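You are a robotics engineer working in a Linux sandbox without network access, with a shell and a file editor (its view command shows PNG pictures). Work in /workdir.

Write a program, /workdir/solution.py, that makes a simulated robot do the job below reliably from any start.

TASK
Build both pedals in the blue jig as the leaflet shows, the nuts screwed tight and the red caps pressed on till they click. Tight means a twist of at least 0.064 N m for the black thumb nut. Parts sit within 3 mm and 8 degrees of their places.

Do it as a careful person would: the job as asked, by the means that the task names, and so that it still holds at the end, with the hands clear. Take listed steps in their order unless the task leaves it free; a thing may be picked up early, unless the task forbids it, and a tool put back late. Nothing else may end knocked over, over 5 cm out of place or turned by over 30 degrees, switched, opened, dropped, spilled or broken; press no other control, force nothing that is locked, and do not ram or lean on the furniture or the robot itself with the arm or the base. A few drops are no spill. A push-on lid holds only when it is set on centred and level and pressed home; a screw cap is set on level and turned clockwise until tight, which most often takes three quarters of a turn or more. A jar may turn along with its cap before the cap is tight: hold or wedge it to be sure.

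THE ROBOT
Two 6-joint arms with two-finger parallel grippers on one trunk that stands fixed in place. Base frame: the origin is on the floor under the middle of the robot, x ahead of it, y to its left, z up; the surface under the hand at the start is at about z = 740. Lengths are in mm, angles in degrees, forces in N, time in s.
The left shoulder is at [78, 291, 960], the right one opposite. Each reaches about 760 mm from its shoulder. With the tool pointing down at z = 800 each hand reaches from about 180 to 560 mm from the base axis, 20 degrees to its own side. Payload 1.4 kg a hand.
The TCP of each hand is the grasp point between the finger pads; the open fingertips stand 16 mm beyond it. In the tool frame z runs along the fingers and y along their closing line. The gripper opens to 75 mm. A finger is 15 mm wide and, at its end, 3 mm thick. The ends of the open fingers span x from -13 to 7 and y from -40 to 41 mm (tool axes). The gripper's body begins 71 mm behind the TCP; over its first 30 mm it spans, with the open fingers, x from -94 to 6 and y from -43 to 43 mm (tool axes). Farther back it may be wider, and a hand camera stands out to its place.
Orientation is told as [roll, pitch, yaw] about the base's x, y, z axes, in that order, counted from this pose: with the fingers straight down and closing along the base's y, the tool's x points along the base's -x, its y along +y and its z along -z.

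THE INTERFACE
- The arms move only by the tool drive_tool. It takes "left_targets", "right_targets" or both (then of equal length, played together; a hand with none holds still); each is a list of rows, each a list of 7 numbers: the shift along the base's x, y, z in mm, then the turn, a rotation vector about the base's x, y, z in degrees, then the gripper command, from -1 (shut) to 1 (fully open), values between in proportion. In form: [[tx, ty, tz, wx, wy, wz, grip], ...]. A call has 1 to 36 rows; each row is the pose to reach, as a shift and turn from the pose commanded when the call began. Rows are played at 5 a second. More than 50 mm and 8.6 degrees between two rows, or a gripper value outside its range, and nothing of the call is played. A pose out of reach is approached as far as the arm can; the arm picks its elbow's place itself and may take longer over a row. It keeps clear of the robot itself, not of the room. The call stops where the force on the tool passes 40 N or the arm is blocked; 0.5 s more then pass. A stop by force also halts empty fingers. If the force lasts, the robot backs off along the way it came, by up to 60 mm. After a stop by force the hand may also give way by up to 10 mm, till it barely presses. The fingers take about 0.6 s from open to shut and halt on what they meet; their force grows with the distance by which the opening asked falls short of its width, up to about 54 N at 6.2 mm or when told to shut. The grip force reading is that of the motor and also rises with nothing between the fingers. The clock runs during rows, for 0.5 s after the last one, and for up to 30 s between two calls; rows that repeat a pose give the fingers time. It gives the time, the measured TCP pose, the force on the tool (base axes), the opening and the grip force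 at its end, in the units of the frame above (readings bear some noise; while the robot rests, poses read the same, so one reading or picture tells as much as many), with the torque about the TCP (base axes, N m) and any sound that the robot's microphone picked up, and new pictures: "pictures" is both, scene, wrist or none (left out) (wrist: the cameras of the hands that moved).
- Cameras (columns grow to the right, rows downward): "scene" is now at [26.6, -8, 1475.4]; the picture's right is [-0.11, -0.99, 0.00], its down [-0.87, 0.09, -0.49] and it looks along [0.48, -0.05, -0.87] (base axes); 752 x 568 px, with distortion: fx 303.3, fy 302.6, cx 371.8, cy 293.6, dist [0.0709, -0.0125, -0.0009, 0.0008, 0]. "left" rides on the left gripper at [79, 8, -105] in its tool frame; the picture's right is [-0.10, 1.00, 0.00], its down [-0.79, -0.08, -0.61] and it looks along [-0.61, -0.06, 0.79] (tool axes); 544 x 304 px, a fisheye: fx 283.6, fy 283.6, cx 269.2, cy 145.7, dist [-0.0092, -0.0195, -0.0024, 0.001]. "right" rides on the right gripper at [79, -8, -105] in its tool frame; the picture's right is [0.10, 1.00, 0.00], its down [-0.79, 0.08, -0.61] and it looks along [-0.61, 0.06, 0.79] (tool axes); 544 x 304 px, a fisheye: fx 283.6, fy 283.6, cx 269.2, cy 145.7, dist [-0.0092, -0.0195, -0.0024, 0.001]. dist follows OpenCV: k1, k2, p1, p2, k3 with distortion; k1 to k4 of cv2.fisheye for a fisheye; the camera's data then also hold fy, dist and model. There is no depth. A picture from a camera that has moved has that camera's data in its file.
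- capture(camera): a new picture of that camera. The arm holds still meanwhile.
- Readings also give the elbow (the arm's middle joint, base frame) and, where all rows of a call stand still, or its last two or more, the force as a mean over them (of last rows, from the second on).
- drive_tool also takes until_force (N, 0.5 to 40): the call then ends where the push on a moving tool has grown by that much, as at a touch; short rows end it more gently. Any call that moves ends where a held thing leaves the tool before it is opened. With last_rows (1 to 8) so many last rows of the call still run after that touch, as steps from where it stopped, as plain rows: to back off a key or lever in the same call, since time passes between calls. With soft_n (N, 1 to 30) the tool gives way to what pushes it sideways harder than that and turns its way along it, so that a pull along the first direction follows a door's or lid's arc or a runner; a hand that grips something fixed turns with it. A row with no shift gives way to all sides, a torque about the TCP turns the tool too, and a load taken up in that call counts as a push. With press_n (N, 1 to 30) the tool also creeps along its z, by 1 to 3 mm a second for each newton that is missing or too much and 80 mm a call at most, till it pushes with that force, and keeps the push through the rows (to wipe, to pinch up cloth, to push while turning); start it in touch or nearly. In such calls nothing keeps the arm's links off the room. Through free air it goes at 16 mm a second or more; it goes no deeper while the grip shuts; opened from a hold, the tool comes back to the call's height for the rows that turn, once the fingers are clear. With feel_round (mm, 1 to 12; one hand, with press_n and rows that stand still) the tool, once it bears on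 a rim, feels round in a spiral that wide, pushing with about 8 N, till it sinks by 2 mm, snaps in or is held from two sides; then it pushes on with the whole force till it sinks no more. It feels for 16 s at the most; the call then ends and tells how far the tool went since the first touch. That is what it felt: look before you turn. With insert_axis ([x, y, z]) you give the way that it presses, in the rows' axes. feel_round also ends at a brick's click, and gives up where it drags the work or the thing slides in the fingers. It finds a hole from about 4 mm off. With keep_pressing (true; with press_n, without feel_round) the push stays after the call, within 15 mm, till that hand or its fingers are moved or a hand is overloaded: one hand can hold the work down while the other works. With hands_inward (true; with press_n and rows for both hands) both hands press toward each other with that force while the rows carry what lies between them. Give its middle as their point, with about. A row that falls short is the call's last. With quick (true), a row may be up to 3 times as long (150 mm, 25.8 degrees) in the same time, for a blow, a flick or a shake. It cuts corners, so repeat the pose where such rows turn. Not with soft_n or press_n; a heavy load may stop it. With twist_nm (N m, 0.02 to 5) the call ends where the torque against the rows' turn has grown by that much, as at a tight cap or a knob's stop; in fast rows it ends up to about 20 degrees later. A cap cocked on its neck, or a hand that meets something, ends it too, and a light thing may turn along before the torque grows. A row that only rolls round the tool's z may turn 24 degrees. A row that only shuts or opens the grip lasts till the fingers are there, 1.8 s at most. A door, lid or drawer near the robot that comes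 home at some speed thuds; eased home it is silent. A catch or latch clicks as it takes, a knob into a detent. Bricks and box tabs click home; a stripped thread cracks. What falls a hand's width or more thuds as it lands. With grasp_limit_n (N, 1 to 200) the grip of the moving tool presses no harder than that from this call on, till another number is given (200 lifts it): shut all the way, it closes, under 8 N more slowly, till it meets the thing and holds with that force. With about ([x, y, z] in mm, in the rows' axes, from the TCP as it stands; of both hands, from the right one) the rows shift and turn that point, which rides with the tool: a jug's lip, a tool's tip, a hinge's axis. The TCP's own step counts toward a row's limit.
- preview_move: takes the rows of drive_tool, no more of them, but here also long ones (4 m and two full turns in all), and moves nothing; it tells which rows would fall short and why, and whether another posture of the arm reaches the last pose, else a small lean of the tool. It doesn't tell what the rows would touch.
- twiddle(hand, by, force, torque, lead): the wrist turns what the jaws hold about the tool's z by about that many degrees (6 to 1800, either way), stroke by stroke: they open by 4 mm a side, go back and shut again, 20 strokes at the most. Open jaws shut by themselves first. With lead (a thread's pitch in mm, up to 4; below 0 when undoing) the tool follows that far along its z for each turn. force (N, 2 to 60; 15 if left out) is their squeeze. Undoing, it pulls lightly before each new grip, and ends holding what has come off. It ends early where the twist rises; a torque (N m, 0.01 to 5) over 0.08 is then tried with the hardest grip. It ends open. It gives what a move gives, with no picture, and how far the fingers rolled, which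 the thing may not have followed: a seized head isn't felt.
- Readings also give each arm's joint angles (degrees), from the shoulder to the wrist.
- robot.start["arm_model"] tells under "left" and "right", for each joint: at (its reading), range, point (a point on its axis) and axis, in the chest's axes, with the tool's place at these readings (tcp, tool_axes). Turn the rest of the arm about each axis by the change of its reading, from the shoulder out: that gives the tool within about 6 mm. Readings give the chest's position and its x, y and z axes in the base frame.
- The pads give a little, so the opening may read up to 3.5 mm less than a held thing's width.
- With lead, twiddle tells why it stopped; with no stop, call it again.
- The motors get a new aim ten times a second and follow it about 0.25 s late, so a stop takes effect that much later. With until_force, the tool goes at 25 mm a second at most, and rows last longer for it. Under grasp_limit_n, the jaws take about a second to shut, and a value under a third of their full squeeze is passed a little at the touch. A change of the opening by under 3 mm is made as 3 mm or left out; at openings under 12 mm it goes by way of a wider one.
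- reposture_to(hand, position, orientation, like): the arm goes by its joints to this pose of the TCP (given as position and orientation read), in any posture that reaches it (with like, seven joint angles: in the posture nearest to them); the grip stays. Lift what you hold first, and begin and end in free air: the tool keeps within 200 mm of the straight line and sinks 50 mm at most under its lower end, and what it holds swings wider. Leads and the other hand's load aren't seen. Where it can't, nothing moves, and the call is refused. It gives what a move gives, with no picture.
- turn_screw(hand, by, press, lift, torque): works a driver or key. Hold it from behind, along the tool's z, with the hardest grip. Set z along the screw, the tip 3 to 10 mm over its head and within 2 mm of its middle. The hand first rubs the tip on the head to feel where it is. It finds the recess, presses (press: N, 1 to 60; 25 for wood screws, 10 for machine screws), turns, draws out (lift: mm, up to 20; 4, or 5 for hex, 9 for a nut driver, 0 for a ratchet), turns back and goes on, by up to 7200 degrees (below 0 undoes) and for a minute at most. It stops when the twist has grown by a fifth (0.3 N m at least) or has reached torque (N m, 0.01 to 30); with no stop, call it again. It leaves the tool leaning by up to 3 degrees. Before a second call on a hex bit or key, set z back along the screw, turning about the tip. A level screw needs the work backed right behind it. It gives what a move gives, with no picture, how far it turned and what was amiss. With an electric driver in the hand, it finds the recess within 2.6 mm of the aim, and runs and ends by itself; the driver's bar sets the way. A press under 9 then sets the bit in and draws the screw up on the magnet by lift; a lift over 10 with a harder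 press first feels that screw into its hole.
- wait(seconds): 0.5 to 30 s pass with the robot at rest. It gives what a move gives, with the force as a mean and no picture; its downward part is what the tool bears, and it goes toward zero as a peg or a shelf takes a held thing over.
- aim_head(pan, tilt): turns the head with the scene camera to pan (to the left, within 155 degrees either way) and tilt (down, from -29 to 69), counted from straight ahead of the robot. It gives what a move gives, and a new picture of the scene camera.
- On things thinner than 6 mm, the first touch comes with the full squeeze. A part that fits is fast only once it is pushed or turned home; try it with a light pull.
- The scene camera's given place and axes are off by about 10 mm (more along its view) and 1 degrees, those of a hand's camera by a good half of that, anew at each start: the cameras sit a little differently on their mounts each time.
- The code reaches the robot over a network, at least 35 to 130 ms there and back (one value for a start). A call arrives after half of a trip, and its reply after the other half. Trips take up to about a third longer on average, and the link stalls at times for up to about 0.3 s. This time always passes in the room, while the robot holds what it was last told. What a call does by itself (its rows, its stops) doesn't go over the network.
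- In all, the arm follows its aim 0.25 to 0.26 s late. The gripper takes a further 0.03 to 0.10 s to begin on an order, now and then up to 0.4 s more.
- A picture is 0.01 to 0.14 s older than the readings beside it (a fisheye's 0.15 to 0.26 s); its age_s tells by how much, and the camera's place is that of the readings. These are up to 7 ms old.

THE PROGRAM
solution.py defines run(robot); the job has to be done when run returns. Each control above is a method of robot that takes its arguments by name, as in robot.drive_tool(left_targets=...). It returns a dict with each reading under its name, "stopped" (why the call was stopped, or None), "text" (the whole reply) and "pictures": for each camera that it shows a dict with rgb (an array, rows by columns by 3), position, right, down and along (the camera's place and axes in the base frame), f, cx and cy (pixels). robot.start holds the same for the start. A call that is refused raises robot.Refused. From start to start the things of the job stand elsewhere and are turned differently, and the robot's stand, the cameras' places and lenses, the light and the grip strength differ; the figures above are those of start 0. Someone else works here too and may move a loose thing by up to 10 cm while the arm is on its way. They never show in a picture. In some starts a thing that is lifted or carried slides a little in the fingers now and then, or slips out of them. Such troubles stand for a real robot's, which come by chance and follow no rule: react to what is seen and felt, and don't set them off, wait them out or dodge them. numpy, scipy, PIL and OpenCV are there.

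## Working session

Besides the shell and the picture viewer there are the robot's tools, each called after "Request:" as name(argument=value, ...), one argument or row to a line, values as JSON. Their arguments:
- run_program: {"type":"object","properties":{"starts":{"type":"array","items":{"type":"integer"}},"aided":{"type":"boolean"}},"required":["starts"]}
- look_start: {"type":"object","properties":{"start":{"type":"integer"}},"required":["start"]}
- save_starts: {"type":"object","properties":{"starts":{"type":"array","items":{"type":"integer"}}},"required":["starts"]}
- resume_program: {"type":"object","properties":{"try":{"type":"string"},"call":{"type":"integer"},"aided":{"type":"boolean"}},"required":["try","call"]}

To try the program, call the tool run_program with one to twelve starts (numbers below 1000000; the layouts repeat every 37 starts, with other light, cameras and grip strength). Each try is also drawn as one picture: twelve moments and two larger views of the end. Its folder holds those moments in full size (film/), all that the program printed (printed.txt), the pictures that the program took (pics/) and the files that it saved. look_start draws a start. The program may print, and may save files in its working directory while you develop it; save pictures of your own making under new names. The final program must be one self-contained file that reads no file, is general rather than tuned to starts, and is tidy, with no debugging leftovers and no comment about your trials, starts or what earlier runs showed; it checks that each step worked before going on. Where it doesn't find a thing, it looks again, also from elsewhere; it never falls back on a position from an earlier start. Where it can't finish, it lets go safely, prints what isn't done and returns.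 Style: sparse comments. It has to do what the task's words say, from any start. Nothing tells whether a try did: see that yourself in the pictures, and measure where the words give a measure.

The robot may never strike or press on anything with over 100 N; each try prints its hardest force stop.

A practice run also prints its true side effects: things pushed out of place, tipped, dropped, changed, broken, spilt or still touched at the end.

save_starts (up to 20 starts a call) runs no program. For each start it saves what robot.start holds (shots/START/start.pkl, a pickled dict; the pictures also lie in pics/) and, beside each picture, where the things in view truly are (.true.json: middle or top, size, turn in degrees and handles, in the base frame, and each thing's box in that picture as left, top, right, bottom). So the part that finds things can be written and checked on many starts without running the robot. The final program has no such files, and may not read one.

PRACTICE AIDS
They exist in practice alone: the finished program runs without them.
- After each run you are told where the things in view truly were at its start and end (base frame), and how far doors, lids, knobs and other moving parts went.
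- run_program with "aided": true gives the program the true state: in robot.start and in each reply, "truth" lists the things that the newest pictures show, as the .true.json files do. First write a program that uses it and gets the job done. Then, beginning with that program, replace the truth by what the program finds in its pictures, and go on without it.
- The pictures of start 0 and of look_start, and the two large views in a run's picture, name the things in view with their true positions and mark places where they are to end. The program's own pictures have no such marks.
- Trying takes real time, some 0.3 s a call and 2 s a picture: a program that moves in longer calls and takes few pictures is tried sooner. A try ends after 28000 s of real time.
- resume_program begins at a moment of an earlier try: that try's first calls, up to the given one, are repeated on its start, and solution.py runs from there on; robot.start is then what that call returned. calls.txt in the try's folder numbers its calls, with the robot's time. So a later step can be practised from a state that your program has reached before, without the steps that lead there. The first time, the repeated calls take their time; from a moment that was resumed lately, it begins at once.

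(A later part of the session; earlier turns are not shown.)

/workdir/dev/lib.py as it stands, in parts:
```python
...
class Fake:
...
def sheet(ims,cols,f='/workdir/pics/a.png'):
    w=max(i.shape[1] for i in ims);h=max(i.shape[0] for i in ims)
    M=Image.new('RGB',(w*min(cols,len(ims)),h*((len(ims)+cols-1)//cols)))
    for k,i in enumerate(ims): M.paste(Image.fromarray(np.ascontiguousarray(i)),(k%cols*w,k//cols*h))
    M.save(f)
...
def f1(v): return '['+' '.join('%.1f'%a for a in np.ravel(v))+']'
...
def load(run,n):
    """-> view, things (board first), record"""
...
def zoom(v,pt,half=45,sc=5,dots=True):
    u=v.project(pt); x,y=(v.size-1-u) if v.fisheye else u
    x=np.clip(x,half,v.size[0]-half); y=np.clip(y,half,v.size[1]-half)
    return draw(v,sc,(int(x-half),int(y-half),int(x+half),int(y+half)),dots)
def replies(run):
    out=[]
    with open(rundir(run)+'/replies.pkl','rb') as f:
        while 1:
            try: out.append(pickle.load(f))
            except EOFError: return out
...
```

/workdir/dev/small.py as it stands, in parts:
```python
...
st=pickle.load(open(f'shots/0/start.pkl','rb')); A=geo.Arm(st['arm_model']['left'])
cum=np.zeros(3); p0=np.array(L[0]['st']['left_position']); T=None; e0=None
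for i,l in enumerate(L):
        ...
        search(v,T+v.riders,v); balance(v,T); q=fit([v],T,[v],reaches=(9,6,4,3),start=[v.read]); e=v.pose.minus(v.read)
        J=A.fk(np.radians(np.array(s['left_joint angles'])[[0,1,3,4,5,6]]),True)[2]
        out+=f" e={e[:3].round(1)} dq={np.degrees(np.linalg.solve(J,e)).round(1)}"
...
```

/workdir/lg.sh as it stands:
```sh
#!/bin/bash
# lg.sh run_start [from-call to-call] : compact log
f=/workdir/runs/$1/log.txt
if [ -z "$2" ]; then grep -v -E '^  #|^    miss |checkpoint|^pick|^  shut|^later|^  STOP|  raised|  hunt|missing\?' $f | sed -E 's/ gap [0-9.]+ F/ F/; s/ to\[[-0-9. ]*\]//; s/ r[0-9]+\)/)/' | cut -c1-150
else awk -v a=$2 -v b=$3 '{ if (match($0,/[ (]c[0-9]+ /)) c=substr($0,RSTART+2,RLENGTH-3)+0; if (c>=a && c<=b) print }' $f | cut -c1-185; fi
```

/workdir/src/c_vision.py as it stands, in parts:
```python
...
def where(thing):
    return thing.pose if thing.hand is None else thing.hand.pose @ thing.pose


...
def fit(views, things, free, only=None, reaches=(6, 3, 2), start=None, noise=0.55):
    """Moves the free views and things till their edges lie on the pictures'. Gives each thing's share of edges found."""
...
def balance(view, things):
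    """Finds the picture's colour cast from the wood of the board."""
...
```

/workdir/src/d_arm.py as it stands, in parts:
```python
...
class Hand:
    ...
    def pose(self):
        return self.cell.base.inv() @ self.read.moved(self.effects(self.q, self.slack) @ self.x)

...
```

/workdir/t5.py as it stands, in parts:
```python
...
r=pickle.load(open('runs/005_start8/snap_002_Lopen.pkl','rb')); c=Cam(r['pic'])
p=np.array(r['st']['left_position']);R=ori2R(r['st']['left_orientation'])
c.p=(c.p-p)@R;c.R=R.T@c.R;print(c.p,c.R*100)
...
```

```bash
cd /workdir && cat src/g_find.py | sed -n 150,290p; cat dev/sim.py | head -150
```

```text
    flat = np.maximum(sample(votes, uv)[..., 0], 0) * view.inside(uv)
    size = min(shape.radius, 40) / 2
    peaks = cv2.GaussianBlur(flat, (0, 0), 0.6 * size) - 1.3 * cv2.GaussianBlur(flat, (0, 0), 1.6 * size)
    tops = np.argwhere((peaks == cv2.dilate(peaks, np.ones((2 * int(size) + 3,) * 2))) & (peaks > 0.03) & within(ground))
    return sorted(((float(peaks[i, j]), ground[i, j]) for i, j in tops), key=lambda top: -top[0])


def find_board(cell, picture):
    """The board's pose in the base frame, from the blue jig and then all edges; None where it does not show."""
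    given = camera_pose(picture)
    view = View(picture, given)
    blue = cv2.morphologyEx((tint(view.image)[..., 1:] < (-0.25, -0.15)).all(2).astype(np.uint8), cv2.MORPH_CLOSE, np.ones((5, 5)))
    count, labels, stats, _ = cv2.connectedComponentsWithStats(blue)
    for k in 1 + np.argsort(-stats[1:, cv2.CC_STAT_AREA])[:4]:
        points = view.at_height(np.argwhere(labels == k)[:, ::-1], TABLE_HEIGHT + THICKNESS + JIG_TOP - 4)[:, :2]
        middle, sides, yaw = cv2.minAreaRect(points.astype(np.float32))
        if 170 < max(sides) < 300 and min(sides) < 130:
            base = Pose((*middle, TABLE_HEIGHT + THICKNESS), turn(Z, wrap(yaw + 90 * (sides[0] > sides[1]), 180))) @ Pose(-X * JIG_X)
            seen = View(picture, base.inv() @ given, cov=hinged(base.local(given.p) * -1 + X * JIG_X, (12, 12, 15), (1.5, 1.5, 2.5)))
            search(seen, [cell.board], seen)
            balance(seen, [cell.board])
            fit([seen], cell.scene(), [seen], reaches=(5, 3, 2, 2))
            if cell.board.found > 0.45:
                R = turn(Z, (given @ seen.pose.inv()).yaw)
                return Pose((*(given.p - R @ seen.pose.p)[:2], TABLE_HEIGHT + THICKNESS), R), seen
    return None, None


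def overview(cell):
    """A view from the head, with both hands out of the way."""
    for hand in cell.hands:
        cell.park(hand)
    for pan, tilt in ((0, 58), (-15, 50), (15, 66)):
        base, view = find_board(cell, cell.robot.aim_head(pan=pan, tilt=tilt)['pictures']['scene'])
        if view:
            view.riders = [cell.shelf] + [hand.body() for hand in cell.hands]
            return base, view
    raise Trouble('the board with the jig is not to be seen')


def vantage(cell, point, taken=(), hands=None):
    """A hand and a pose from which its camera sees the point and much of the board, and not as the views taken did."""
    R = np.array([attitude(heading, tilt) for heading in range(-120, 121, 15) for tilt in range(-20, 41, 10)])
    marks, options = np.array([solid.centre for solid in cell.board.solids if solid.radius < 100]), []
    for hand, sight in itertools.product(hands or cell.hands, SIGHTS):
        p = point - R @ sight
        eye = p + R @ hand.mount.p
        local = (marks - eye[:, None]) @ (R @ hand.mount.R)
        shown = ((np.abs(local[..., :2]) < local[..., 2:] * (1.1, 0.45)).all(2) * 250 / np.linalg.norm(local, axis=2)).sum(1)
        cost = hand.reach(p, R)[1] + awkwardness(R) / 2 + 5 / (1 + shown / 3)
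        cost += np.linalg.norm(eye - point, axis=1) / 60 + np.linalg.norm(p - hand.pose.p, axis=1) / 300 + hand.parked
        for view in taken:
            cost += 8 * np.exp(7 * (unit(eye - point) @ unit(view.camera.p - point) - 1))
        options += [(cost[k], hand, Pose(p[k], R[k])) for k in np.flatnonzero(np.isfinite(cost))]
    room, solid, best = Room(cell.obstacles()), Room(cell.scene()).points - point, (np.inf, None, None)
    for cost, hand, pose in sorted(options, key=lambda option: option[0]):
        if cost < best[0] and room.clearance(pose, hand.shape(FULL_GAP)) > 8:
            way = unit(pose @ hand.mount.p - point)
            hiding = (solid @ way > 15) & (np.linalg.norm(np.cross(solid, way), axis=1) < 14)
            best = min(best, (cost + min(hiding.sum() / 20, 4), hand, pose), key=lambda option: option[0])
    if best[1] is None:
        raise Trouble('no hand can look at that place')
    return best[1:]


def glance(cell, point, taken=(), hands=None):
    hand, pose = vantage(cell, point, taken, hands)
    cell.travel(hand, pose, FULL_GAP)
    return cell.look(hand)


def candidates(known, kind, views, place):
    """Things of this kind, posed near the place, that could explain the views; each with its merit, the best first."""
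    shape = Silhouette(kind, views, [evidence(view, known, kind) for view in views])
    poses, found = [], []
    for _, pose in shape.guesses(place, 30):
        if len(poses) < 7 and all(angle(pose.axis, other.axis) > 35 or kind in SYMMETRY and abs(pose.R[:, 1] @ other.R[:, 1]) < 0.8
                                  for other in poses):
            poses.append(pose)
    for pose in poses:
        pose = shape.climb(pose)[1]
        thing = Thing(kind, SHAPES[kind], pose, hinged(pose.R @ shape.middle, 2.5, 6))
        fit(views, known + [thing], [thing], only=[thing], reaches=(5, 4, 3, 2))
        found.append((shape.merit(known, thing), thing))
    return sorted(found, key=lambda pair: -pair[0])


def inspect(cell, part, place, views=()):
    """Looks at a place from several sides, and takes what lies there for the part if it fits."""
    views, place = [view for view in views if view.fisheye and view.good], np.r_[place[:2], floor_at(place) + 10]
    taken, best = list(views), None
    while len(taken) < 4:
        taken.append(glance(cell, place, taken))
        views += taken[-1:] * taken[-1].good
        if len(views) < 2:
            continue
        (merit, best), *others = candidates(cell.scene(), part.kind, views, place)
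        either_way = part.kind in RINGS or part.kind == 'reflector'
        turned = [(m, angle(other.pose.axis, best.pose.axis)) for m, other in others]
        lead = merit - max([m for m, a in turned if 25 < a < (155 if either_way else 181)], default=-9)
        say('  inspect', part.kind, f1(place), '->', f1(best.pose.p), f1(best.pose.axis), 'merit %.2f (%.2f %.2f %.2f) lead %.2f' % (merit, *best.parts, lead)) #DEV
        if merit < 0.05 or merit > 0.45 and lead > 0.1:
            break
        place = best.pose @ best.skin.mean(0)
    if best is None or merit < 0.3 or best.found < 0.3:
        return False
    pose = best.pose
    if pose.axis[2] > 0.997 and part.kind not in SYMMETRY:
        pose = Pose(pose.p)
    part.put(pose, hinged(pose.R @ best.skin.mean(0), 0.8, 1.5))
    part.trusted, part.traced, part.misses, part.rise = True, True, 0, 24
    return True


def hunt(cell, part, view=None):
    """Finds a part: where it was last, then from the head, then all over the bench."""
    part.trusted, tried = False, []

    def views():
        if part.traced:
            last = part.pose @ part.skin.mean(0)
            yield glance(cell, np.r_[np.clip(last[:2], *AREA), floor_at(last) + 10]), [last]
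        yield view or overview(cell)[1], []
        for x, y in itertools.product((60, 240, -60), (-90, 90, -280, 280)):
            with contextlib.suppress(Trouble):
                yield glance(cell, np.array([x, y, 0.0])), []

    for seen, places in views():
        sighted = sightings(seen, evidence(seen, cell.scene(), part.kind), part.kind)[:3]
        say('  hunt', part.kind, [('%.2f' % s, f1(p[:2])) for s, p in sighted]) #DEV
        for place in places + [place for _, place in sighted]:
            if all(np.linalg.norm((place - other)[:2]) > 22 for other in tried):
                tried.append(place)
                with contextlib.suppress(Trouble):
                    if inspect(cell, part, place, [seen]):
                        return
    raise Trouble('a %s is not to be found' % part.kind)
# offline harness: python3 dev/sim.py stub|render start [faults]
import sys,os,pickle,json,time,glob,shutil
mode,N=sys.argv[1],int(sys.argv[2]); FAULT=sys.argv[3] if len(sys.argv)>3 else ''
d='/workdir/off/%s_%d%s'%(mode,N,FAULT); shutil.rmtree(d,ignore_errors=True); os.makedirs(d); os.chdir(d)
for _f in sorted(glob.glob('/workdir/src/[a-y]_*.py'))+['/workdir/dev/hooks.py','/workdir/src/z_run.py']: exec(compile(open(_f).read(),_f,'exec'))
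STATE=None
from scipy.spatial.transform import Rotation as Rot
rng=np.random.default_rng(N)
def truths(n): return [t for c in ('scene','left','right') for t in json.load(open(f'/workdir/shots/{n%37}/pics/000_{c}.true.json'))['things']]
O=np.mean(np.unique([t['centre'] for t in truths(N) if t['name']=='large pedal bearing'],axis=0),0); O[2]=752
BASE=Pose(O)
def world():
    W=[Thing(k,SHAPES[k],Pose(p)) for k,p in HOMES]
    for c,t in {tuple(t['centre']):t for t in truths(N) if t['name']=='pedal body'}.items():
        p=np.array(c)-O; yaw,tilt=t['yaw'],t['tilt']; flip=180*rng.integers(2)
        R=turn(Z,yaw+90+flip)@turn(Y,tilt if tilt>20 else 0)
        if N%37==15 and p[1]>0: R=turn(Z,yaw+flip+90)@turn(X,90); p=np.array((216,143,31.))
        W.append(Thing('body',SHAPES['body'],Pose(p-R@(0,0,40),R)))
    caps=pickle.load(open('/workdir/dev/caps.pkl','rb')).get(N%37,[])[:2]
    for kind,count in (('body',2-sum(w.kind=='body' for w in W)),('cap',2)):
      for k in range(count):
        if kind=='cap' and k<len(caps):
            p,ax=caps[k]; R=swing(Z,ax*rng.choice((1,-1))) if abs(ax[2])<.5 else np.eye(3)
            p=np.r_[p[:2],floor_at(p)+(13 if abs(ax[2])<.5 else 13.5)]; W.append(Thing('cap',SHAPES['cap'],Pose(p-R@(0,0,13.5),R)))
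        else:
            W.append(Thing(kind,SHAPES[kind])); scatter(W[-1],W)
    return W
def scatter(w,W,near=None,rest=None):
    sh=Silhouette(w.kind,[],[]); pts=np.vstack([o.pose@o.skin for o in W if o is not w]+[BOARD.skin[BOARD.skin[:,2]>1]])
    for _ in range(5000):
        p=rng.uniform((-70,-340),(200,340)) if near is None else near[:2]+rng.uniform(-70,70,2)
        pose=sh.resting(p,turn(Z,rng.uniform(0,360))@(np.eye(3) if rest is None else rest),floor_at(p)); s=pose@w.skin
        if len({floor_at(q) for q in s})==1 and floor_at(p)<5 and within(s).all() and np.linalg.norm(pts-pose@sh.middle,axis=1).min()>sh.radius*.9+8: w.pose=pose; return
    raise SystemExit('no scatter')
BOARD=Thing('board',board_solids()); W=world()
for w in W: w.holder=None; w.fine=np.vstack([s.skin(1.0) for s in w.solids]); w.at=None
WORST={}
class Robot:
    class Refused(Exception): pass
    def __init__(s):
        s.start=pickle.load(open(f'/workdir/shots/{N%37}/start.pkl','rb')); s.t=0; s.cmd={}; s.read={}; s.gap={}; s.mount={}; s.arm={}; s.held={}; s.bulk={}; s.picks=0; s.room=None
        chest=Pose(s.start['chest position'],square(np.array(s.start['chest axes']).T))
        for h in ('left','right'):
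            r,p,y=s.start[h+'_orientation']; s.cmd[h]=s.read[h]=Pose(s.start[h+'_position'],turn(Z,y)@turn(Y,p)@turn(X,r)@DOWN); s.gap[h]=75.; s.held[h]=None
            s.mount[h]=s.cmd[h].inv()@camera_pose(s.start['pictures'][h]); s.arm[h]=Arm(s.start['arm_model'][h],chest)
    def true(s,h): return BASE.inv()@s.read[h]
    def reply(s,stopped=None,heard=None,pictures={}):
        r=dict(stopped=stopped,text='',time=s.t,pictures=pictures,heard=heard)
        for h in s.cmd:
            r[h+'_position']=s.read[h].p.copy(); r[h+'_orientation']=Rot.from_matrix(s.read[h].R@DOWN).as_euler('xyz',degrees=True)
            r[h+'_finger_gap']=s.gap[h]; r[h+'_contact_force']=np.zeros(3); r[h+'_moment']=np.zeros(3)
        return r
    def seat(s,w):
        mid=w.pose@w.skin.mean(0)
        for y in ([a+b for a in (64,-64) for b in (36.9,-36.9)] if w.kind=='reflector' else (64,-64)):
            if np.hypot(mid[0]-JIG_X,mid[1]-y)<2.5 and abs(w.pose.axis[2])>.99 and mid[2]-w.skin.mean(0)[2]<STEPS[w.kind][0]+STEPS[w.kind][2][0][0]: return y,mid[2]-w.skin.mean(0)[2]-STEPS[w.kind][0]
    def let_go(s,h):
        w=s.held[h]; s.held[h]=None; s.room=None; seat=s.seat(w)
        if seat:
            if w.at is None: w.at={'nut':5.8,'cap':3.5}.get(w.kind,0)
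            w.pose=Pose((JIG_X,seat[0],STEPS[w.kind][0]+w.at))
        else:
            rest=max(RESTS[w.kind]+((INVERTED,) if w.kind in RINGS else ()),key=lambda R:max(abs(R[2]@w.pose.R[2]) if abs(R[2,2])<.5 else R[2]@w.pose.R[2],-1))
            up=w.pose.R[2]; want=rest[2]*(np.sign(rest[2]@up) if abs(rest[2,2])<.5 else 1)
            if w.kind not in SYMMETRY and abs(up[2])<.7: want=unit(up*(1,1,0))
            mid=w.pose@w.skin.mean(0); w.pose=w.pose.turned(swing(w.pose.R@want,Z),mid); drop=(w.pose@w.skin)[:,2].min()-floor_at(mid); w.pose=w.pose.shifted(-Z*drop)
            say('    WORLD let go',w.kind,f1(w.pose.p),'drop %.1f'%drop)
    def drive_tool(s,left_targets=None,right_targets=None,**o):
        h='left' if left_targets else 'right'; rows=left_targets or right_targets; origin=s.cmd[h]; last=np.zeros(6); stopped=heard=None
        if not 1<=len(rows)<=36: raise s.Refused('rows')
        for row in rows:
            x=np.r_[row[:3],np.radians(row[3:6])]; step=Pose().moved(x).minus(Pose().moved(last)); last=x
            if np.linalg.norm(step[:3])>50 or np.degrees(np.linalg.norm(step[3:]))>8.6 or not np.isfinite(row).all(): raise s.Refused('step too long %s'%f6(step))
        for row in rows:
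            s.t+=.2; before=s.true(h); s.cmd[h]=s.read[h]=origin.moved(np.r_[row[:3],np.radians(row[3:6])]); ask=(row[6]+1)*37.5
            room=s.arm[h].inverse(s.cmd[h].p[None],s.cmd[h].R[None])[1]
            if room.min()<0: say('    WORLD out of reach',h,f1(room))
            w=s.held[h]
            if w is not None and ask>s.gap[h]+1: s.let_go(h); w=None
            if w is None:
                s.gap[h]=ask
                if ask<1:
                    def wide(c):
                        q=s.true(h).local(c.pose@c.fine); q=q[(np.abs(q[:,0])<6.3)&(q[:,2]<14)&(q[:,2]>-13)&(np.abs(q[:,1])<s.was+2)]
                        return -np.ptp(q[:,1]) if len(q) else 0
                    for c in sorted(W,key=wide):
                        q=s.true(h).local(c.pose@c.fine); q=q[(np.abs(q[:,0])<6.3)&(q[:,2]<14)&(q[:,2]>-13)&(np.abs(q[:,1])<s.was+2)]
                        if len(q):
                            w=s.held[h]=c; s.gap[h]=np.ptp(q[:,1])-.7; c.rel=(s.true(h).inv()@c.pose).shifted(-Y*(q[:,1].max()+q[:,1].min())/2*(c.at is None)); s.room=None; s.carried=0
                            if c.at is None: s.picks+=1
                            break
                else: s.was=ask/2
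            if w is not None:
                w.pose=s.true(h)@w.rel; seat=s.seat(w); s.carried+=1
                if seat:
                    floor=w.at if w.at is not None else {'nut':5.8,'cap':3.5}.get(w.kind,0)
                    if w.kind=='nut' and seat[1]<floor+.5:
                        floor=w.at=floor+wrap(s.true(h).yaw-before.yaw)/360*0+(-wrap((before@Pose(R=DOWN)).yaw-(s.true(h)@Pose(R=DOWN)).yaw)/360)
                        if floor<0: floor=w.at=0; stopped='stopped: the torque grew by the amount asked'
                    if w.kind=='cap' and seat[1]<floor-2.5 and floor: floor=w.at=0; heard='snap'
                    if seat[1]<floor: s.read[h]=s.read[h].shifted(Z*(floor-seat[1])); w.pose=s.true(h)@w.rel
                elif w.at is None:
                    low=(w.pose@w.skin)[:,2].min()-floor_at(w.pose@w.skin.mean(0))
                    if low<0 and s.carried>8: s.read[h]=s.read[h].shifted(-Z*low); w.pose=s.true(h)@w.rel
                    if s.carried==12 and 'slide' in FAULT and s.picks%3==0: w.rel=w.rel.turned(turn(Y,rng.uniform(-8,8)),Z*7).shifted(Z*rng.uniform(0,3)); say('    WORLD slide')
                    if s.carried==16 and 'drop' in FAULT and s.picks%5==1:
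                        s.held[h]=None; s.gap[h]=0; s.room=None; scatter(w,W,w.pose.p,RESTS[w.kind][-1] if w.kind not in RINGS else None); say('    WORLD drop',w.kind,f1(w.pose.p),f1(w.pose.axis)); w=None
            if mode=='stub':
                s.room=s.room or Room([BOARD]+[c for c in W if c not in s.held.values()])
                g=round(s.gap[h]); s.bulk[h,g]=s.bulk.get((h,g)) or Bulk(hand_solids(g,s.mount[h]))
                gap=s.room.clearance(s.true(h),s.bulk[h,g],5)
                if gap<0: say('    WORLD collision %.1f'%gap,h,f1(s.true(h).p))
                if w is not None and not s.seat(w) and s.carried>14:
                    q=w.pose.local(s.room.points); q=q[np.linalg.norm(q-w.skin.mean(0),axis=1)<70]
                    if len(q) and min(so.distance(q).min() for so in w.solids)<-.5: say('    WORLD load collision',w.kind,f1(w.pose.p))
            if stopped: s.cmd[h]=s.read[h]; break
        s.t+=.6
        if 'move' in FAULT and s.t>getattr(s,'next',90):
            s.next=s.t+200; w=rng.choice([w for w in W if w.at is None and w.kind in STRAYS and w not in s.held.values()] or [None])
            if w: scatter(w,W,w.pose.p); s.room=None; say('    WORLD moved',w.kind,f1(w.pose.p))
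        return s.reply(stopped,heard)
    def wait(s,seconds): s.t+=seconds; return s.reply()
    def shot(s,name,cam):
        p=dict(s.start['pictures'][name]); c=BASE@cam; p.update(position=c.p,right=c.R[:,0],down=c.R[:,1],along=c.R[:,2]); s.t+=.3
        if mode=='render':
            v=View(p,cam); things=[BOARD]+W
            for h in s.cmd: things.append(Thing('f',finger_solids(s.gap[h]),s.true(h)))
            uv=np.stack(np.meshgrid(*(np.arange(n,dtype=float) for n in v.size)),-1).reshape(-1,2)
            col=np.mean([trace(v,things,v.rays(uv+o))[1] for o in ((-.25,-.25),(.25,.25))],0).reshape(v.rgb.shape)
            p['rgb']=np.clip(cv2.GaussianBlur(col,(0,0),.6)+rng.normal(0,2,col.shape),0,255).astype(np.uint8)
        return s.reply(pictures={name:p})
    def capture(s,camera): return s.shot(camera,s.true(camera)@s.mount[camera])
    def aim_head(s,pan,tilt): return s.shot('scene',BASE.inv()@camera_pose(s.start['pictures']['scene']))
ROBOT=Robot()
Hand.calibrate=lambda s,p:1
def checkpoint(c,extra=None): say('== checkpoint',stamp(c))
if mode=='stub':
    def twin(part): return min((w for w in W if w.kind==part.kind),key=lambda w:np.linalg.norm(w.pose@w.skin.mean(0)-where(part)@part.skin.mean(0)))
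    def off(w,part): return np.linalg.norm(w.pose@w.skin.mean(0)-where(part)@part.skin.mean(0))
    class V: pass
    def look(cell,hand,*free,learn=True):
        cell.robot.capture(camera=hand.side); v=V(); v.pose=ROBOT.true(hand.side); v.camera=v.pose@hand.mount; v.good=v.fisheye=True
        if learn: hand.learn(v.pose,spread(.2,.06)/2)
        for part in free:
            w=twin(part); part.shown=50; part.found=0.8 if off(w,part)<6 else 0
            if part.found and not part.done:
                pose=w.pose if part.hand is None else v.pose.inv()@w.pose; mid=part.pose@part.skin.mean(0)
                part.pose=part.pose.turned(swing(part.pose.axis,pose.axis*np.sign(pose.axis@part.pose.axis)),mid).shifted(pose@w.skin.mean(0)-mid)
        LOG.append(0); return v
    Cell.look=look
```

```bash
cd /workdir && export OMP_NUM_THREADS=1 && grep -h 'TEXT' runs/019_*/log.txt | cut -c1-260 | head -20; cat > t15.py <<'E'
exec(open('/workdir/dev/lib.py').read())
R=replies('019_start19')
for n,name,k,r in R:
    if 258<=n<=276 and name=='drive_tool':
        print(n,len(k['left_targets']),f1(k['left_targets'][-1]),f1(r['left_position']),f1(r['left_orientation']),f1(r['left_joint angles']),r['stopped'])
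print([r['text'] for n,_,_,r in R if 'out of reach' in r['text']][0])
s=Fake(19).start
print(s['arm_model']['left']['range'])
E
python3 t15.py
```

```text
  TEXT c945 heard: snap
  TEXT c911 heard: thud
  TEXT c911 stopped in row 13 (right hand): the held thing left the tool; the commanded pose is now the measured one
  TEXT c271 left hand out of reach, approached as far as the arm can: row 2 (row 2: the arm can't take that pose from this posture; short by 1.0 mm and 4.0 degrees)
  TEXT c279 left hand out of reach, approached as far as the arm can: row 5 (row 5: the arm can't take that pose from this posture; short by 3.0 mm and 1.0 degrees)
  TEXT c285 left hand out of reach, approached as far as the arm can: row 2 (row 2: the arm can't take that pose from this posture; short by 3.0 mm and 0.0 degrees)
  TEXT c289 left hand out of reach, approached as far as the arm can: row 1 (row 1: the arm can't take that pose from this posture; short by 4.0 mm and 0.0 degrees)
  TEXT c298 left hand out of reach, approached as far as the arm can: row 4 (row 4: the arm can't take that pose from this posture; short by 6.0 mm and 0.0 degrees)
  TEXT c709 heard: snap
  TEXT c740 heard: snap
259 7 [1.1 0.6 1.6 -0.4 -0.8 0.3 -1.0] [381.7 236.6 772.5] [0.9 -18.7 -2.3] [12.0 23.5 0.0 128.3 9.9 94.0 9.2] None
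260 4 [1.5 -0.2 16.3 -0.1 -0.5 0.2 -1.0] [383.2 236.2 789.3] [0.8 -19.2 -2.2] [12.0 20.5 0.0 127.6 13.0 94.0 9.2] None
262 16 [152.7 -144.0 115.7 -1.2 -1.2 -30.5 -1.0] [536.3 91.5 907.1] [0.2 -20.9 -32.1] [23.4 50.6 0.0 48.6 60.0 87.1 -8.2] None
263 5 [-0.6 -0.1 -10.9 0.0 0.1 0.1 -1.0] [535.1 92.7 893.9] [0.1 -20.7 -32.1] [23.3 50.2 0.0 52.4 56.9 87.0 -8.2] None
265 3 [-1.3 -1.5 0.8 -0.1 0.5 -0.3 -1.0] [534.1 91.7 894.6] [-0.5 -20.4 -32.2] [23.3 50.6 0.0 51.5 57.8 86.4 -8.4] None
267 8 [0.5 0.8 -11.6 0.2 0.2 0.1 -1.0] [534.2 91.6 884.5] [-0.5 -20.3 -32.2] [23.3 50.7 0.0 53.5 55.8 86.4 -8.4] None
268 5 [0.1 0.0 -5.6 -0.0 -0.0 0.0 -1.0] [534.2 91.8 878.4] [-0.5 -20.0 -32.2] [23.3 51.3 0.0 53.8 55.3 86.4 -8.4] None
270 3 [0.6 -0.2 10.4 -0.4 -0.3 0.1 -1.0] [535.0 91.6 887.9] [-0.6 -20.5 -32.1] [23.2 50.8 0.0 52.6 56.4 86.3 -8.4] None
271 3 [0.0 -1.1 -0.5 5.6 9.7 -0.4 -1.0] [531.3 92.6 882.7] [-1.2 -12.2 -32.1] [23.5 69.0 0.0 18.1 81.1 87.0 -8.4] None
273 7 [-12.9 5.3 -16.2 2.0 3.7 -0.1 -1.0] [531.3 92.7 876.8] [-0.8 -12.0 -32.3] [23.6 67.4 0.0 22.8 78.2 87.4 -8.5] None
275 6 [8.9 -2.5 15.7 -1.4 -2.6 0.0 -1.0] [534.5 93.2 886.8] [-0.8 -13.0 -32.2] [23.4 69.4 0.0 16.4 81.5 87.3 -8.5] None
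time: 475.4
left_position: [531.3, 92.6, 882.7]
left_orientation: [-1.2, -12.2, -32.1]
left_contact_force: [3.8, -1.8, -1.4]
left_moment: [0.01, 0.07, -0.02]
left_finger_gap: 15.9
left_grip_force: 27.6
left_joint angles: [23.5, 69.0, 0.0, 18.1, 81.1, 87.0, -8.4]
left_elbow: [304.0, 193.9, 1054.9]
left hand out of reach, approached as far as the arm can: row 2 (row 2: the arm can't take that pose from this posture; short by 1.0 mm and 4.0 degrees)
right_position: [257.0, -384.4, 1000.7]
right_orientation: [2.1, -1.7, -8.8]
right_contact_force: [0.1, 0.4, -0.1]
right_moment: [0.01, -0.01, 0.0]
right_finger_gap: 74.5
right_grip_force: 0.0
right_joint angles: [-22.3, -4.2, 0.0, 103.7, 79.3, 87.5, -13.6]
right_elbow: [61.0, -300.1, 1222.9]
left joints allow a turn about the tool's z of: [110.0, -130.0]
chest position: [0.0, -0.0, 960.2]
chest axes: [[1.0, 0.0, 0.0], [0.0, 1.0, 0.0], [0.0, 0.0, 1.0]]
head pan, tilt: [0.0, 58.0]
[[-148.0, 173.0], [-88.0, 118.0], [0.0, 0.0], [2.0, 175.0], [-88.0, 88.0], [2.0, 178.0], [-118.0, 118.0]]
```

```bash
cd /workdir && ./lg.sh 019_start19 251 280; echo; grep -c SLID runs/019_*/log.txt; grep -h -B1 SLID runs/019_*/log.txt | cut -c1-170 | head -60
```

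```text
  #90 c251 r 635 0.89 e[0.2 0.7 -0.8][-0.0 0.1 -0.1]
  in seat small bearing [0.1 -0.1 0.0] 0.41 31 True
== checkpoint (c251 t442 r1209) {'drive_tool': 857, 'aim_head': 3, 'capture': 273}
route small bearing l(0,20)(-30,20) g[0.0 3.0] d12 to[149.8 64.0] 1.2  (c251 t442 r1210)
pick small bearing [0.0 210.0 10.0] l(0,20)(-30,20) g[0.0 3.0] d12 to[149.8 64.0] (c251 t442 r1210)
  #91 c254 l 991 0.91 e[-1.1 -1.0 -0.2][-0.1 0.1 -0.0] | small bearing 74 0.52 d[-0.0 0.2 -0.0][-0.1 -0.1 0.0]
  #92 c256 l 937 0.88 e[-0.4 0.2 0.4][0.0 0.0 0.1] | small bearing 69 0.35 d[0.3 -0.2 0.2][0.1 0.3 -0.0]
    miss 0.5 0.5 3.7 [-0.4 -0.9 0.2] gap 27.0 F[-0.6 -0.9 1.4] lag[1.2 0.1 3.4]
  #93 c258 l 925 0.88 e[-0.1 0.1 0.1][-0.0 -0.0 0.0] | small bearing 69 0.31 d[-0.0 0.0 -0.0][0.1 0.0 0.0]
    miss 1.0 0.4 1.9 [-0.4 -0.9 0.2] gap 27.0 F[-1.9 0.5 1.0] lag[1.0 0.0 1.6]
  shut gap 15.9 F[0.4 -0.5 1.0] lag[1.3 -0.2 0.3]
  #94 c261 l 1013 0.90 e[-0.4 -0.2 -0.5][0.0 0.0 0.0] | small bearing 51 0.32 d[-0.5 0.1 -0.3][0.1 0.9 -0.1]
  #95 c264 l 950 0.85 e[0.9 1.6 -0.8][0.0 -0.1 0.2] | small bearing 53 0.48 d[0.0 -0.0 0.1][-0.0 -0.6 0.0] | body 334 0.72 d[0.3 -0.1 0.0][-0.3 -0.2 0.2]
    miss 1.3 1.6 -0.2 [-0.1 -0.9 0.5] gap 15.9 F[3.5 -1.3 1.2] lag[1.1 0.2 0.7]
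  #96 c266 l 974 0.87 e[0.0 -0.0 0.0][-0.1 -0.0 -0.0] | small bearing 55 0.47 d[-0.0 -0.0 -0.0][0.0 -0.2 -0.0] | body 333 0.73 d[-0.0 -0.1 -0.0][0.0 0.0 0.1]
    miss 0.7 -0.1 0.6 [-0.6 -0.6 0.1] gap 15.9 F[-0.4 0.2 -0.6] lag[1.1 0.7 0.4]
  edge 22 at 18.1 [0.9 -0.2] gap 15.9 F[-1.1 0.0 0.7] lag[0.8 -0.2 1.9]
  #97 c269 l 989 0.85 e[-0.1 0.3 -0.3][-0.1 -0.1 -0.0] | small bearing 45 0.35 d[-0.2 0.0 -0.1][-0.0 -0.1 0.0]
    SLID [-1.5 0.1 0.5][-0.1 -10.6 0.5] 0.53
  edge 13 at 11.9 [1.7 -0.1] gap 15.9 F[1.6 -0.4 -0.4] lag[0.7 -0.0 1.4]
  TEXT c271 left hand out of reach, approached as far as the arm can: row 2 (row 2: the arm can't take that pose from this posture; short by 1.0 mm and 4.0 degrees)
  #98 c272 l 958 0.88 e[14.3 -5.8 19.2][-1.5 -3.3 0.0] | small bearing 59 0.49 d[-0.1 -0.0 0.0][0.0 -0.0 -0.0] | body 296 0.73 d[-0.1 0.1 -0.0][0.0 -0.0 0.0]
    miss 12.1 1.0 15.8 [-3.4 -5.9 0.3] gap 15.9 F[3.8 -1.8 -1.4] lag[-2.9 2.0 -4.2]
  #99 c274 l 1084 0.89 e[-11.8 4.9 -18.0][0.9 2.0 0.0] | small bearing 48 0.49 d[0.0 -0.0 -0.0][0.0 -0.3 -0.0] | body 382 0.57 d[-0.4 0.4 0.1][-1.2 -1.7 -0.0]
    miss -0.6 -0.3 -10.0 [-0.8 -1.7 0.2] gap 15.9 F[1.5 0.0 4.7] lag[10.8 -3.6 7.2]
  #100 c276 l 1078 0.90 e[-1.2 0.5 -8.8][1.1 2.3 0.0] | small bearing 48 0.56 d[-0.0 -0.0 0.0][-0.0 -0.1 0.0] | body 376 0.53 d[0.1 -0.1 -0.0][0.2 0.1 -0.2]
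    miss 0.1 -0.2 -8.7 [-0.6 -0.5 0.1] gap 15.9 F[-2.1 1.5 -0.3] lag[2.3 0.3 -0.3]
  #101 c278 l 1062 0.90 e[-1.8 0.9 6.1][-0.5 -0.9 -0.1] | small bearing 62 0.46 d[0.2 0.1 0.1][0.1 0.4 -0.0] | body 368 0.64 d[0.9 -0.5 -0.0][1.1 1.9 -0.1]
    miss -5.1 -0.0 9.1 [-2.5 -4.4 0.1] gap 15.9 F[0.6 0.2 0.4] lag[-2.2 0.5 1.3]
  TEXT c279 left hand out of reach, approached as far as the arm can: row 5 (row 5: the arm can't take that pose from this posture; short by 3.0 mm and 1.0 degrees)
  #102 c280 l 1071 0.89 e[-1.4 0.7 1.4][-0.1 -0.3 0.1] | small bearing 63 0.43 d[0.1 0.1 0.1][-0.2 0.7 0.1]
  edge 13 at 21.4 [-3.5 -0.3] gap 15.9 F[4.6 -1.9 2.0] lag[-5.0 1.3 9.9]

runs/019_start0/log.txt:3
runs/019_start1/log.txt:0
runs/019_start19/log.txt:1
runs/019_start4/log.txt:1
  #139 c375 r 799 0.84 e[1.1 -1.2 0.1][0.2 -0.1 -0.3] | small bearing 50 0.08 d[-1.6 0.0 -1.2][-0.1 -0.2 0.1] | body 255 0.78 d[-0.1 0.0 0.0][-0.2 0.2 0.0]
    SLID [-4.2 -0.2 3.5][0.2 4.6 0.9] 0.43
--
  #153 c408 r 766 0.85 e[-0.1 -0.1 -0.0][0.1 0.0 0.0] | small bearing 41 0.26 d[0.0 -0.0 0.0][0.0 0.2 -0.0] | body 271 0.70 d[-0.0 -0.0 -0.0][-0.0 0.0 -0.0]
    SLID [-0.1 0.1 1.5][-0.2 6.9 -0.3] 0.41
--
  #343 c996 l 765 0.84 e[-0.3 0.1 0.1][-0.0 -0.1 -0.0] | reflector 40 0.65 d[-0.1 -0.2 0.1][0.2 -0.1 -0.0] | body 175 0.83 d[-0.0 -0.0 0.0][0.1 0.0 0.1]
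    SLID [-0.0 0.2 -0.6][0.4 -3.1 1.4] 0.82
--
  #97 c269 l 989 0.85 e[-0.1 0.3 -0.3][-0.1 -0.1 -0.0] | small bearing 45 0.35 d[-0.2 0.0 -0.1][-0.0 -0.1 0.0]
    SLID [-1.5 0.1 0.5][-0.1 -10.6 0.5] 0.53
--
  #31 c92 l 929 0.87 e[0.7 0.2 -1.3][0.2 0.1 0.1] | seal 58 0.51 d[-0.7 -0.2 -0.0][-0.2 5.9 -0.1]
    SLID [-1.0 0.0 1.9][-1.6 4.0 -0.5] 0.69
```

```bash
cd /workdir && export OMP_NUM_THREADS=1 && cat src/c_vision.py
```

```text
class Thing:
    """A rigid set of solids. With a hand, its pose is told in that hand's tool frame, else in the board's."""

    def __init__(self, kind, solids, pose=None, cov=None):
        self.kind, self.solids = kind, solids
        self.pose = pose or Pose()
        self.rest, self.cov = self.pose, cov
        self.hand = None
        self.trusted = True
        self.found, self.shown = 0.0, 0
        self.skin = np.vstack([solid.skin(3 if solid.radius < 100 else 12) for solid in solids])

    def put(self, pose, cov, hand=None):
        """Pictures may then move the thing from this pose as far as `cov` allows."""
        self.pose = self.rest = pose
        self.cov, self.hand = cov, hand


class Part(Thing):
    """A part of a pedal. While it is not trusted, its pose only tells where it was last."""

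    def __init__(self, kind, place=None):
        super().__init__(kind, SHAPES[kind], None if place is None else Pose(place), spread((0.3, 0.3, 0.2), 0.6))
        self.trusted = self.traced = place is not None
        self.rise = 16 if kind in RINGS else 24  # lifted by this much, it is free
        self.seat, self.done, self.waiting, self.misses, self.tried = None, False, False, 0, []


class View:
    """A picture with its lens. The camera sits at `mount` on a carrier (tool or head) that stands at `pose`."""

    def __init__(self, picture, pose, mount=None, cov=None, hand=None):
        self.rgb = picture['rgb']
        self.f = np.array([picture['f'], picture.get('fy', picture['f'])])
        self.c = np.array([picture['cx'], picture['cy']])
        self.dist = np.array(picture.get('dist', np.zeros(5)), float)
        self.fisheye = picture.get('model') == 'fisheye'
        self.pose, self.mount, self.cov, self.hand = pose, mount or Pose(), cov, hand
        self.image = self.rgb.astype(np.float32)
        self.light = (self.image / 255) ** GAMMA
        self.size = np.array(self.rgb.shape[1::-1])
        self.cast = np.zeros(3)
        self.riders = []
        self.slopes = {}

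    @property
    def camera(self):
        return self.pose @ self.mount

    def pixels(self, q):
        d = self.dist
        if self.fisheye:
            r = np.hypot(q[..., 0], q[..., 1]) + 1e-9
            t = np.arctan2(r, q[..., 2])
            s = np.minimum(t * t, 2.0)
            t = t * (1 + s * (d[0] + s * (d[1] + s * (d[2] + s * d[3]))))
            return q[..., :2] * (t / r)[..., None] * self.f + self.c
        m = q[..., :2] / np.maximum(q[..., 2:], 1e-3)
        return self.bend(m) * self.f + self.c

    def bend(self, m):
        k1, k2, p1, p2, k3 = self.dist
        x, y = m[..., 0], m[..., 1]
        s = np.minimum(x * x + y * y, 3.0)
        k = 1 + s * (k1 + s * (k2 + s * k3))
        return np.stack([x * k + 2 * p1 * x * y + p2 * (s + 2 * x * x),
                         y * k + 2 * p2 * x * y + p1 * (s + 2 * y * y)], -1)

    def project(self, points):
        return self.pixels(self.camera.local(np.asarray(points, float)))

    def rays(self, uv):
        m, d = (np.asarray(uv, float) - self.c) / self.f, self.dist
        if self.fisheye:
            t = seen = np.hypot(m[..., 0], m[..., 1]) + 1e-12
            for _ in range(8):
                s = np.minimum(t * t, 2.0)
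                t = seen / (1 + s * (d[0] + s * (d[1] + s * (d[2] + s * d[3]))))
            q = np.concatenate([m * (np.sin(t) / seen)[..., None], np.cos(t)[..., None]], -1)
        else:
            flat = m
            for _ in range(8):
                flat = flat + m - self.bend(flat)
            q = unit(np.concatenate([flat, np.ones_like(flat[..., :1])], -1))
        return q @ self.camera.R.T

    def at_height(self, uv, z):
        eye, rays = self.camera.p, self.rays(uv)
        return eye + rays * ((z - eye[2]) / np.minimum(rays[..., 2], -1e-3))[..., None]

    def inside(self, uv, margin=3):
        ok = ((uv > margin) & (uv < self.size - 1 - margin)).all(-1)
        return ok & (np.linalg.norm((uv - self.c) / self.f, axis=-1) < (0.97 if self.fisheye else 1.6))

    def place(self, thing):
        return self.pose @ thing.pose if thing.hand is not None and thing.hand is self.hand else where(thing)

    def gradients(self, blur):
        if blur not in self.slopes:
            soft = cv2.GaussianBlur(tint(self.image).astype(np.float32), (0, 0), blur)
            self.slopes[blur] = np.concatenate(np.gradient(soft, axis=(1, 0)), -1) * 2.5 * np.hypot(blur, 1)
        return self.slopes[blur]


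def where(thing):
    return thing.pose if thing.hand is None else thing.hand.pose @ thing.pose


GAMMA = 2.2
OPPONENT = np.array([[0.3, 0.45, 0.25], [1.3, -1.3, 0], [0.65, 0.65, -1.3]])


def tint(rgb):
    """Brightness and two hues, on a log scale."""
    return np.log(rgb + 12.0) @ OPPONENT.T


def sample(image, uv):
    uv = np.asarray(uv, np.float32)
    flat = uv.reshape(-1, 2)
    x, y = np.clip(flat, 0, np.array(image.shape[1::-1]) - 1.001).T
    i, j = y.astype(int), x.astype(int)
    a, b = (x - j)[:, None], (y - i)[:, None]
    image = image.reshape(image.shape[0], image.shape[1], -1)
    out = (image[i, j] * (1 - a) + image[i, j + 1] * a) * (1 - b) + (image[i + 1, j] * (1 - a) + image[i + 1, j + 1] * a) * b
    return out.reshape(uv.shape[:-1] + image.shape[2:])


def trace(view, things, rays):
    """Depth, expected colour, stuff and owner of what each ray meets first."""
    eye = view.camera.p
    depth, up = np.full(len(rays), np.inf), np.zeros(len(rays))
    stuff, owner = np.zeros(len(rays), int), np.full(len(rays), -1)
    for n, thing in enumerate(things):
        pose = view.place(thing)
        e = pose.local(eye)
        for solid in thing.solids:
            to = pose.R @ (solid.centre - e)
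            far = to @ to - solid.radius ** 2
            i = np.flatnonzero(rays @ to > np.sqrt(far)) if far > 0 else np.arange(len(rays))
            if len(i):
                t, normal, s = solid.cast(e, rays[i] @ pose.R)
                hit = t < depth[i]
                i = i[hit]
                depth[i], up[i], stuff[i], owner[i] = t[hit], normal[hit] @ pose.R[2], s[hit], n
    light = np.clip(up, 0, 1)[:, None]
    return depth, COLOURS[stuff, 0] * light + COLOURS[stuff, 1] * (1 - light), stuff, owner


class Edges:
    """The edges that a view should show: where, which way, and the colours expected on their two sides."""

    FIELDS = 'owner solid index step local points uv normal first second sure'.split()

    def __init__(self, view, things, only=None, spacing=4.0, faint=0.2):
        camera, parts = view.camera, []
        for n, thing in enumerate(things):
            if not thing.trusted if only is None else thing not in only:
                continue
            pose = view.place(thing)
            eye = pose.local(camera.p)
            ahead = camera.axis @ pose.R
            for k, solid in enumerate(thing.solids):
                to = solid.centre - eye
                if solid.seen and to @ ahead > 0.35 * np.linalg.norm(to) - 1.4 * solid.radius:
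                    reach = max(np.linalg.norm(to), 0.9 * solid.radius)
                    step = 1.5 ** np.round(np.log(spacing * reach / view.f[0]) / np.log(1.5))
                    step *= 2 if solid.radius > 100 else 1
                    local, tangents, ok = solid.outline(eye, step)
                    i = np.flatnonzero(ok)
                    parts.append((0 * i + n, 0 * i + k, i, 0 * i + step, local[i], pose @ local[i], tangents[i] @ pose.R.T))
        parts = parts or [(np.zeros(0, int),) * 4 + (np.zeros((0, 3)),) * 3]
        self.owner, self.solid, self.index, self.step, self.local, self.points, tangents = map(np.concatenate, zip(*parts))
        self.uv = view.project(self.points)
        along = view.project(self.points + 0.1 * tangents) - self.uv
        self.normal = unit(along)[:, ::-1] * (1, -1)
        reach = np.linalg.norm(self.points - camera.p, axis=1)
        self.keep(view.inside(self.uv) & (np.linalg.norm(along, axis=1) * reach > 0.015 * view.f[0]))
        reach = np.linalg.norm(self.points - camera.p, axis=1)
        offsets = np.array([-1.6, -0.25, 0.25, 1.6])[:, None, None]
        rays = view.rays(self.uv + offsets * self.normal).reshape(-1, 3)
        depth, colour, stuff, owner = (a.reshape((4, -1) + a.shape[1:]) for a in trace(view, things, rays))
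        colour = tint(colour)
        self.first, self.second = colour[0], colour[3]
        self.sure = ~np.isin(stuff[[0, 3]].T, (OTHER, MIRROR))
        slack = 1.0 + reach / view.f[0]
        visible = (depth[1:3].max(0) > reach - slack) & (depth[1:3].min(0) > reach - 4 * slack)
        visible &= (owner[1] == self.owner) | (owner[2] == self.owner)
        contrast = np.linalg.norm(colour[2] - colour[1], axis=1)
        clean = np.linalg.norm(colour[0] - colour[1], axis=1) + np.linalg.norm(colour[3] - colour[2], axis=1) < 0.6 * contrast
        self.keep(visible & clean & ((contrast > faint) | ~self.sure.all(1)) & self.sure.any(1))

    def keep(self, mask):
        for name in self.FIELDS:
            if hasattr(self, name):
                setattr(self, name, getattr(self, name)[mask])

    def find(self, view, reach):
        """Looks across each edge; gives how far off it shows (px) and how well it matches (0 to 1)."""
        s = np.arange(-reach - 2.5, reach + 2.6, 0.5)
        line = self.uv[:, None] + s[:, None] * self.normal[:, None]
        aside = self.normal[:, None, ::-1] * (0.9, -0.9)
        rgb = (sample(view.image, line) + sample(view.image, line + aside) + sample(view.image, line - aside)) / 3
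        colour = tint(rgb) - view.cast
        before, after = colour[:, :-8], colour[:, 8:]
        light = sum(sample(view.light, line + k * aside) for k in (-1, 0, 1)) / 3
        jump = after - before
        size = np.linalg.norm(jump, axis=2)
        expected = np.where(self.sure[:, 1:, None], self.second[:, None], after) - np.where(self.sure[:, :1, None], self.first[:, None], before)
        score = np.maximum(0, (unit(jump) * unit(expected)).sum(2)) ** 2 * size / (size + 0.3 * np.linalg.norm(expected, axis=2) + 0.06)
        for seen, wanted, sure in ((before, self.first, self.sure[:, :1]), (after, self.second, self.sure[:, 1:])):
            miss = (((seen - wanted[:, None]) / (0.9, 0.4, 0.4)) ** 2).sum(2) / (1 + 0.25 * (expected ** 2).sum(2))
            score = score * np.where(sure, 1 / (1 + 0.5 * miss), 0.8)
        way = (light[:, 8:] - light[:, :-8]) / (light[:, 8:] + light[:, :-8] + 0.004)
        whole = ((light[:, 8:] - light[:, :-8]) * way).sum(2)
        rise = light[:, 3:] - light[:, :-3]
        rise = (rise[:, 1:] + rise[:, :-1]) / 2
        left, middle, right = ((rise[:, k:k + size.shape[1]] * way).sum(2) for k in (1, 2, 3))
        peak = (middle >= left) & (middle > right) & (middle > 0.25 * whole)
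        s = s[4:-4]
        best = (score * peak * np.exp(-0.5 * (s / (0.9 * reach)) ** 2)).argmax(1)
        i = np.arange(len(best)), best
        fine = 0.25 * (left[i] - right[i]) / np.minimum(left[i] - 2 * middle[i] + right[i], -1e-6)
        return s[best] + np.clip(fine, -0.25, 0.25), (score * peak)[i]


def image_motion(view, edges, things, free):
    """How each edge point moves in the picture (2 x n) for small motions of the free views and things."""
    camera = view.camera
    q = camera.local(edges.points)
    slope = np.stack([view.pixels(q + 0.01 * d) - edges.uv for d in np.eye(3)], -1) * 100 @ camera.R.T
    J = np.zeros((len(q), 2, 6 * len(free)))
    riding = np.array([t.hand is not None and t.hand is view.hand for t in things])[edges.owner]
    for k, item in enumerate(free):
        if item is view:
            i, sign, origin, axes = ~riding, -1, view.pose.p, np.eye(3)
        elif item in things:
            i, sign, origin = edges.owner == things.index(item), 1, view.place(item).p
            axes = view.place(item).R @ item.pose.R.T
        else:
            continue
        arm = (edges.points[i] - origin)[:, None]
        J[i, :, 6 * k:6 * k + 6] = sign * np.concatenate([slope[i] @ axes, np.cross(arm, slope[i]) @ axes], -1)
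    return J


def search(view, things, item, only=None, bright=False, count=700):
    """Coarse placing of a view or a thing within its uncertainty, by trying many poses on a blurred picture."""
    edges = Edges(view, things, only, spacing=6, faint=0.35)
    if len(edges.uv) < 12:
        return
    rng = np.random.default_rng(1)
    edges.keep(rng.permutation(len(edges.uv))[:350])
    J = image_motion(view, edges, things, [item])
    known = edges.sure.all(1) | bright
    jump = edges.second - edges.first
    wanted = (edges.normal[:, :, None] * (unit(jump) / np.clip(0.6 * np.linalg.norm(jump, axis=1), 0.3, 0.8)[:, None])[:, None])
    wanted = (wanted.reshape(-1, 6) * known[:, None]).astype(np.float32)
    information = np.linalg.inv(item.cov)
    mean, cov = np.zeros(6), item.cov
    size = np.sqrt(np.einsum('nia,ab,nib->n', J, cov, J).mean())
    for blur in [b for b in (8, 8, 5, 5, 3, 3, 2, 1.5) if b < max(size, 2.1)]:
        tries = mean + rng.standard_normal((count, 6)) @ np.linalg.cholesky(cov).T
        uv = np.clip(edges.uv + (tries @ J.reshape(-1, 6).T).reshape(count, -1, 2) + 0.5, 0, view.size - 1).astype(int)
        match = np.einsum('tnc,nc->tn', view.gradients(blur)[uv[..., 1], uv[..., 0]], wanted)
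        score = np.clip(match, -0.3, 1).sum(1) / max(known.sum(), 20) - 0.002 * np.einsum('ta,ab,tb->t', tries, information, tries)
        elite = tries[np.argsort(-score)[:count // 20]]
        mean, cov = elite.mean(0), 1.3 * np.cov(elite.T) + 0.03 * cov
    item.pose = item.pose.moved(mean)


def fit(views, things, free, only=None, reaches=(6, 3, 2), start=None, noise=0.55):
    """Moves the free views and things till their edges lie on the pictures'. Gives each thing's share of edges found."""
    start = start or [item.pose for item in free]
    prior = np.zeros((6 * len(free),) * 2)
    for k, item in enumerate(free):
        prior[6 * k:6 * k + 6, 6 * k:6 * k + 6] = np.linalg.inv(item.cov)
    for reach in reaches:
        rows, misses, weights, owners = [], [], [], []
        for view in views:
            scene = things + view.riders
            edges = Edges(view, scene, only)
            miss, weight = edges.find(view, reach)
            rows.append(np.einsum('ni,nia->na', edges.normal, image_motion(view, edges, scene, free)))
            misses.append(miss)
            weights.append(np.clip((weight - 0.08) / 0.35, 0, 1))
            owners += [scene[n] for n in edges.owner]
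            view.edges, view.miss, view.weight = edges, miss, weights[-1]
        J, miss, weight = np.vstack(rows), np.concatenate(misses), np.concatenate(weights)
        offset = np.concatenate([item.pose.minus(first) for item, first in zip(free, start)] + [np.zeros(0)])
        x = np.zeros(len(offset))
        for scale in np.geomspace(reach, max(0.6, reach / 4), 6):
            w = weight / (1 + ((miss - J @ x) / scale) ** 2) ** 2 / noise ** 2
            information = prior + (J.T * w) @ J
            x = np.linalg.solve(information, J.T @ (w * miss) - prior @ offset)
        for k, item in enumerate(free):
            item.pose = item.pose.moved(x[6 * k:6 * k + 6])
    cov = np.linalg.inv(information)
    for k, item in enumerate(free):
        item.fitted = cov[6 * k:6 * k + 6, 6 * k:6 * k + 6]
    found = np.minimum(1, 2 * weight) * (np.abs(miss - J @ x) < 1.0)
    tally = {}
    for thing, f in zip(owners, found):
        tally.setdefault(thing, []).append(f)
    for thing in things + [r for view in views for r in view.riders]:
        thing.shown = len(tally.get(thing, ()))
        thing.found = float(np.mean(tally.get(thing, 0.0)))
    return float(found.mean()) if len(found) else 0.0


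def balance(view, things):
    """Finds the picture's colour cast from the wood of the board."""
    uv = np.stack(np.meshgrid(*(np.arange(8, n, 14.0) for n in view.size)), -1).reshape(-1, 2)
    _, colour, stuff, _ = trace(view, things + view.riders, view.rays(uv))
    wood = (stuff == WOOD) & view.inside(uv)
    if wood.sum() > 25:
        view.cast = np.median(tint(sample(view.image, uv[wood])) - tint(colour[wood]), 0)
    return wood.sum() > 25
```

```bash
cd /workdir && export OMP_NUM_THREADS=1 && cat > t15.py <<'E'
exec(open('/workdir/dev/lib.py').read())
ims=[]
for run,n in [('019_start19',92),('019_start19',94),('019_start19',96),('019_start19',97),('019_start19',89),('019_start19',90),('019_start0',139),('019_start0',153)]:
    v,T,r=load(run,n)
    fit([v],T,[],reaches=(2,)) if 0 else None
    c=[t for t in T if t.kind=='small bearing']
    t=min(c,key=lambda t:np.linalg.norm(where(t).p-v.pose.p))
    balance(v,T); fit([v],T,[t],only=[t],reaches=(2,),start=[t.pose])
    ims.append(zoom(v,where(t)@(0,0,3),36,4,False)); ims.append(zoom(v,where(t)@(0,0,3),36,4,True)); print(n,t.shown,t.found)
sheet(ims,4)
E
python3 t15.py
```

```text
92 69 0.36469459594207254
94 51 0.3246752094240291
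96 53 0.47386059119501195
97 43 0.34116798082605493
89 26 0.2537106055035751
90 9 0.4920986446756145
139 51 0.17668039445527767
153 41 0.2776720303506232
```

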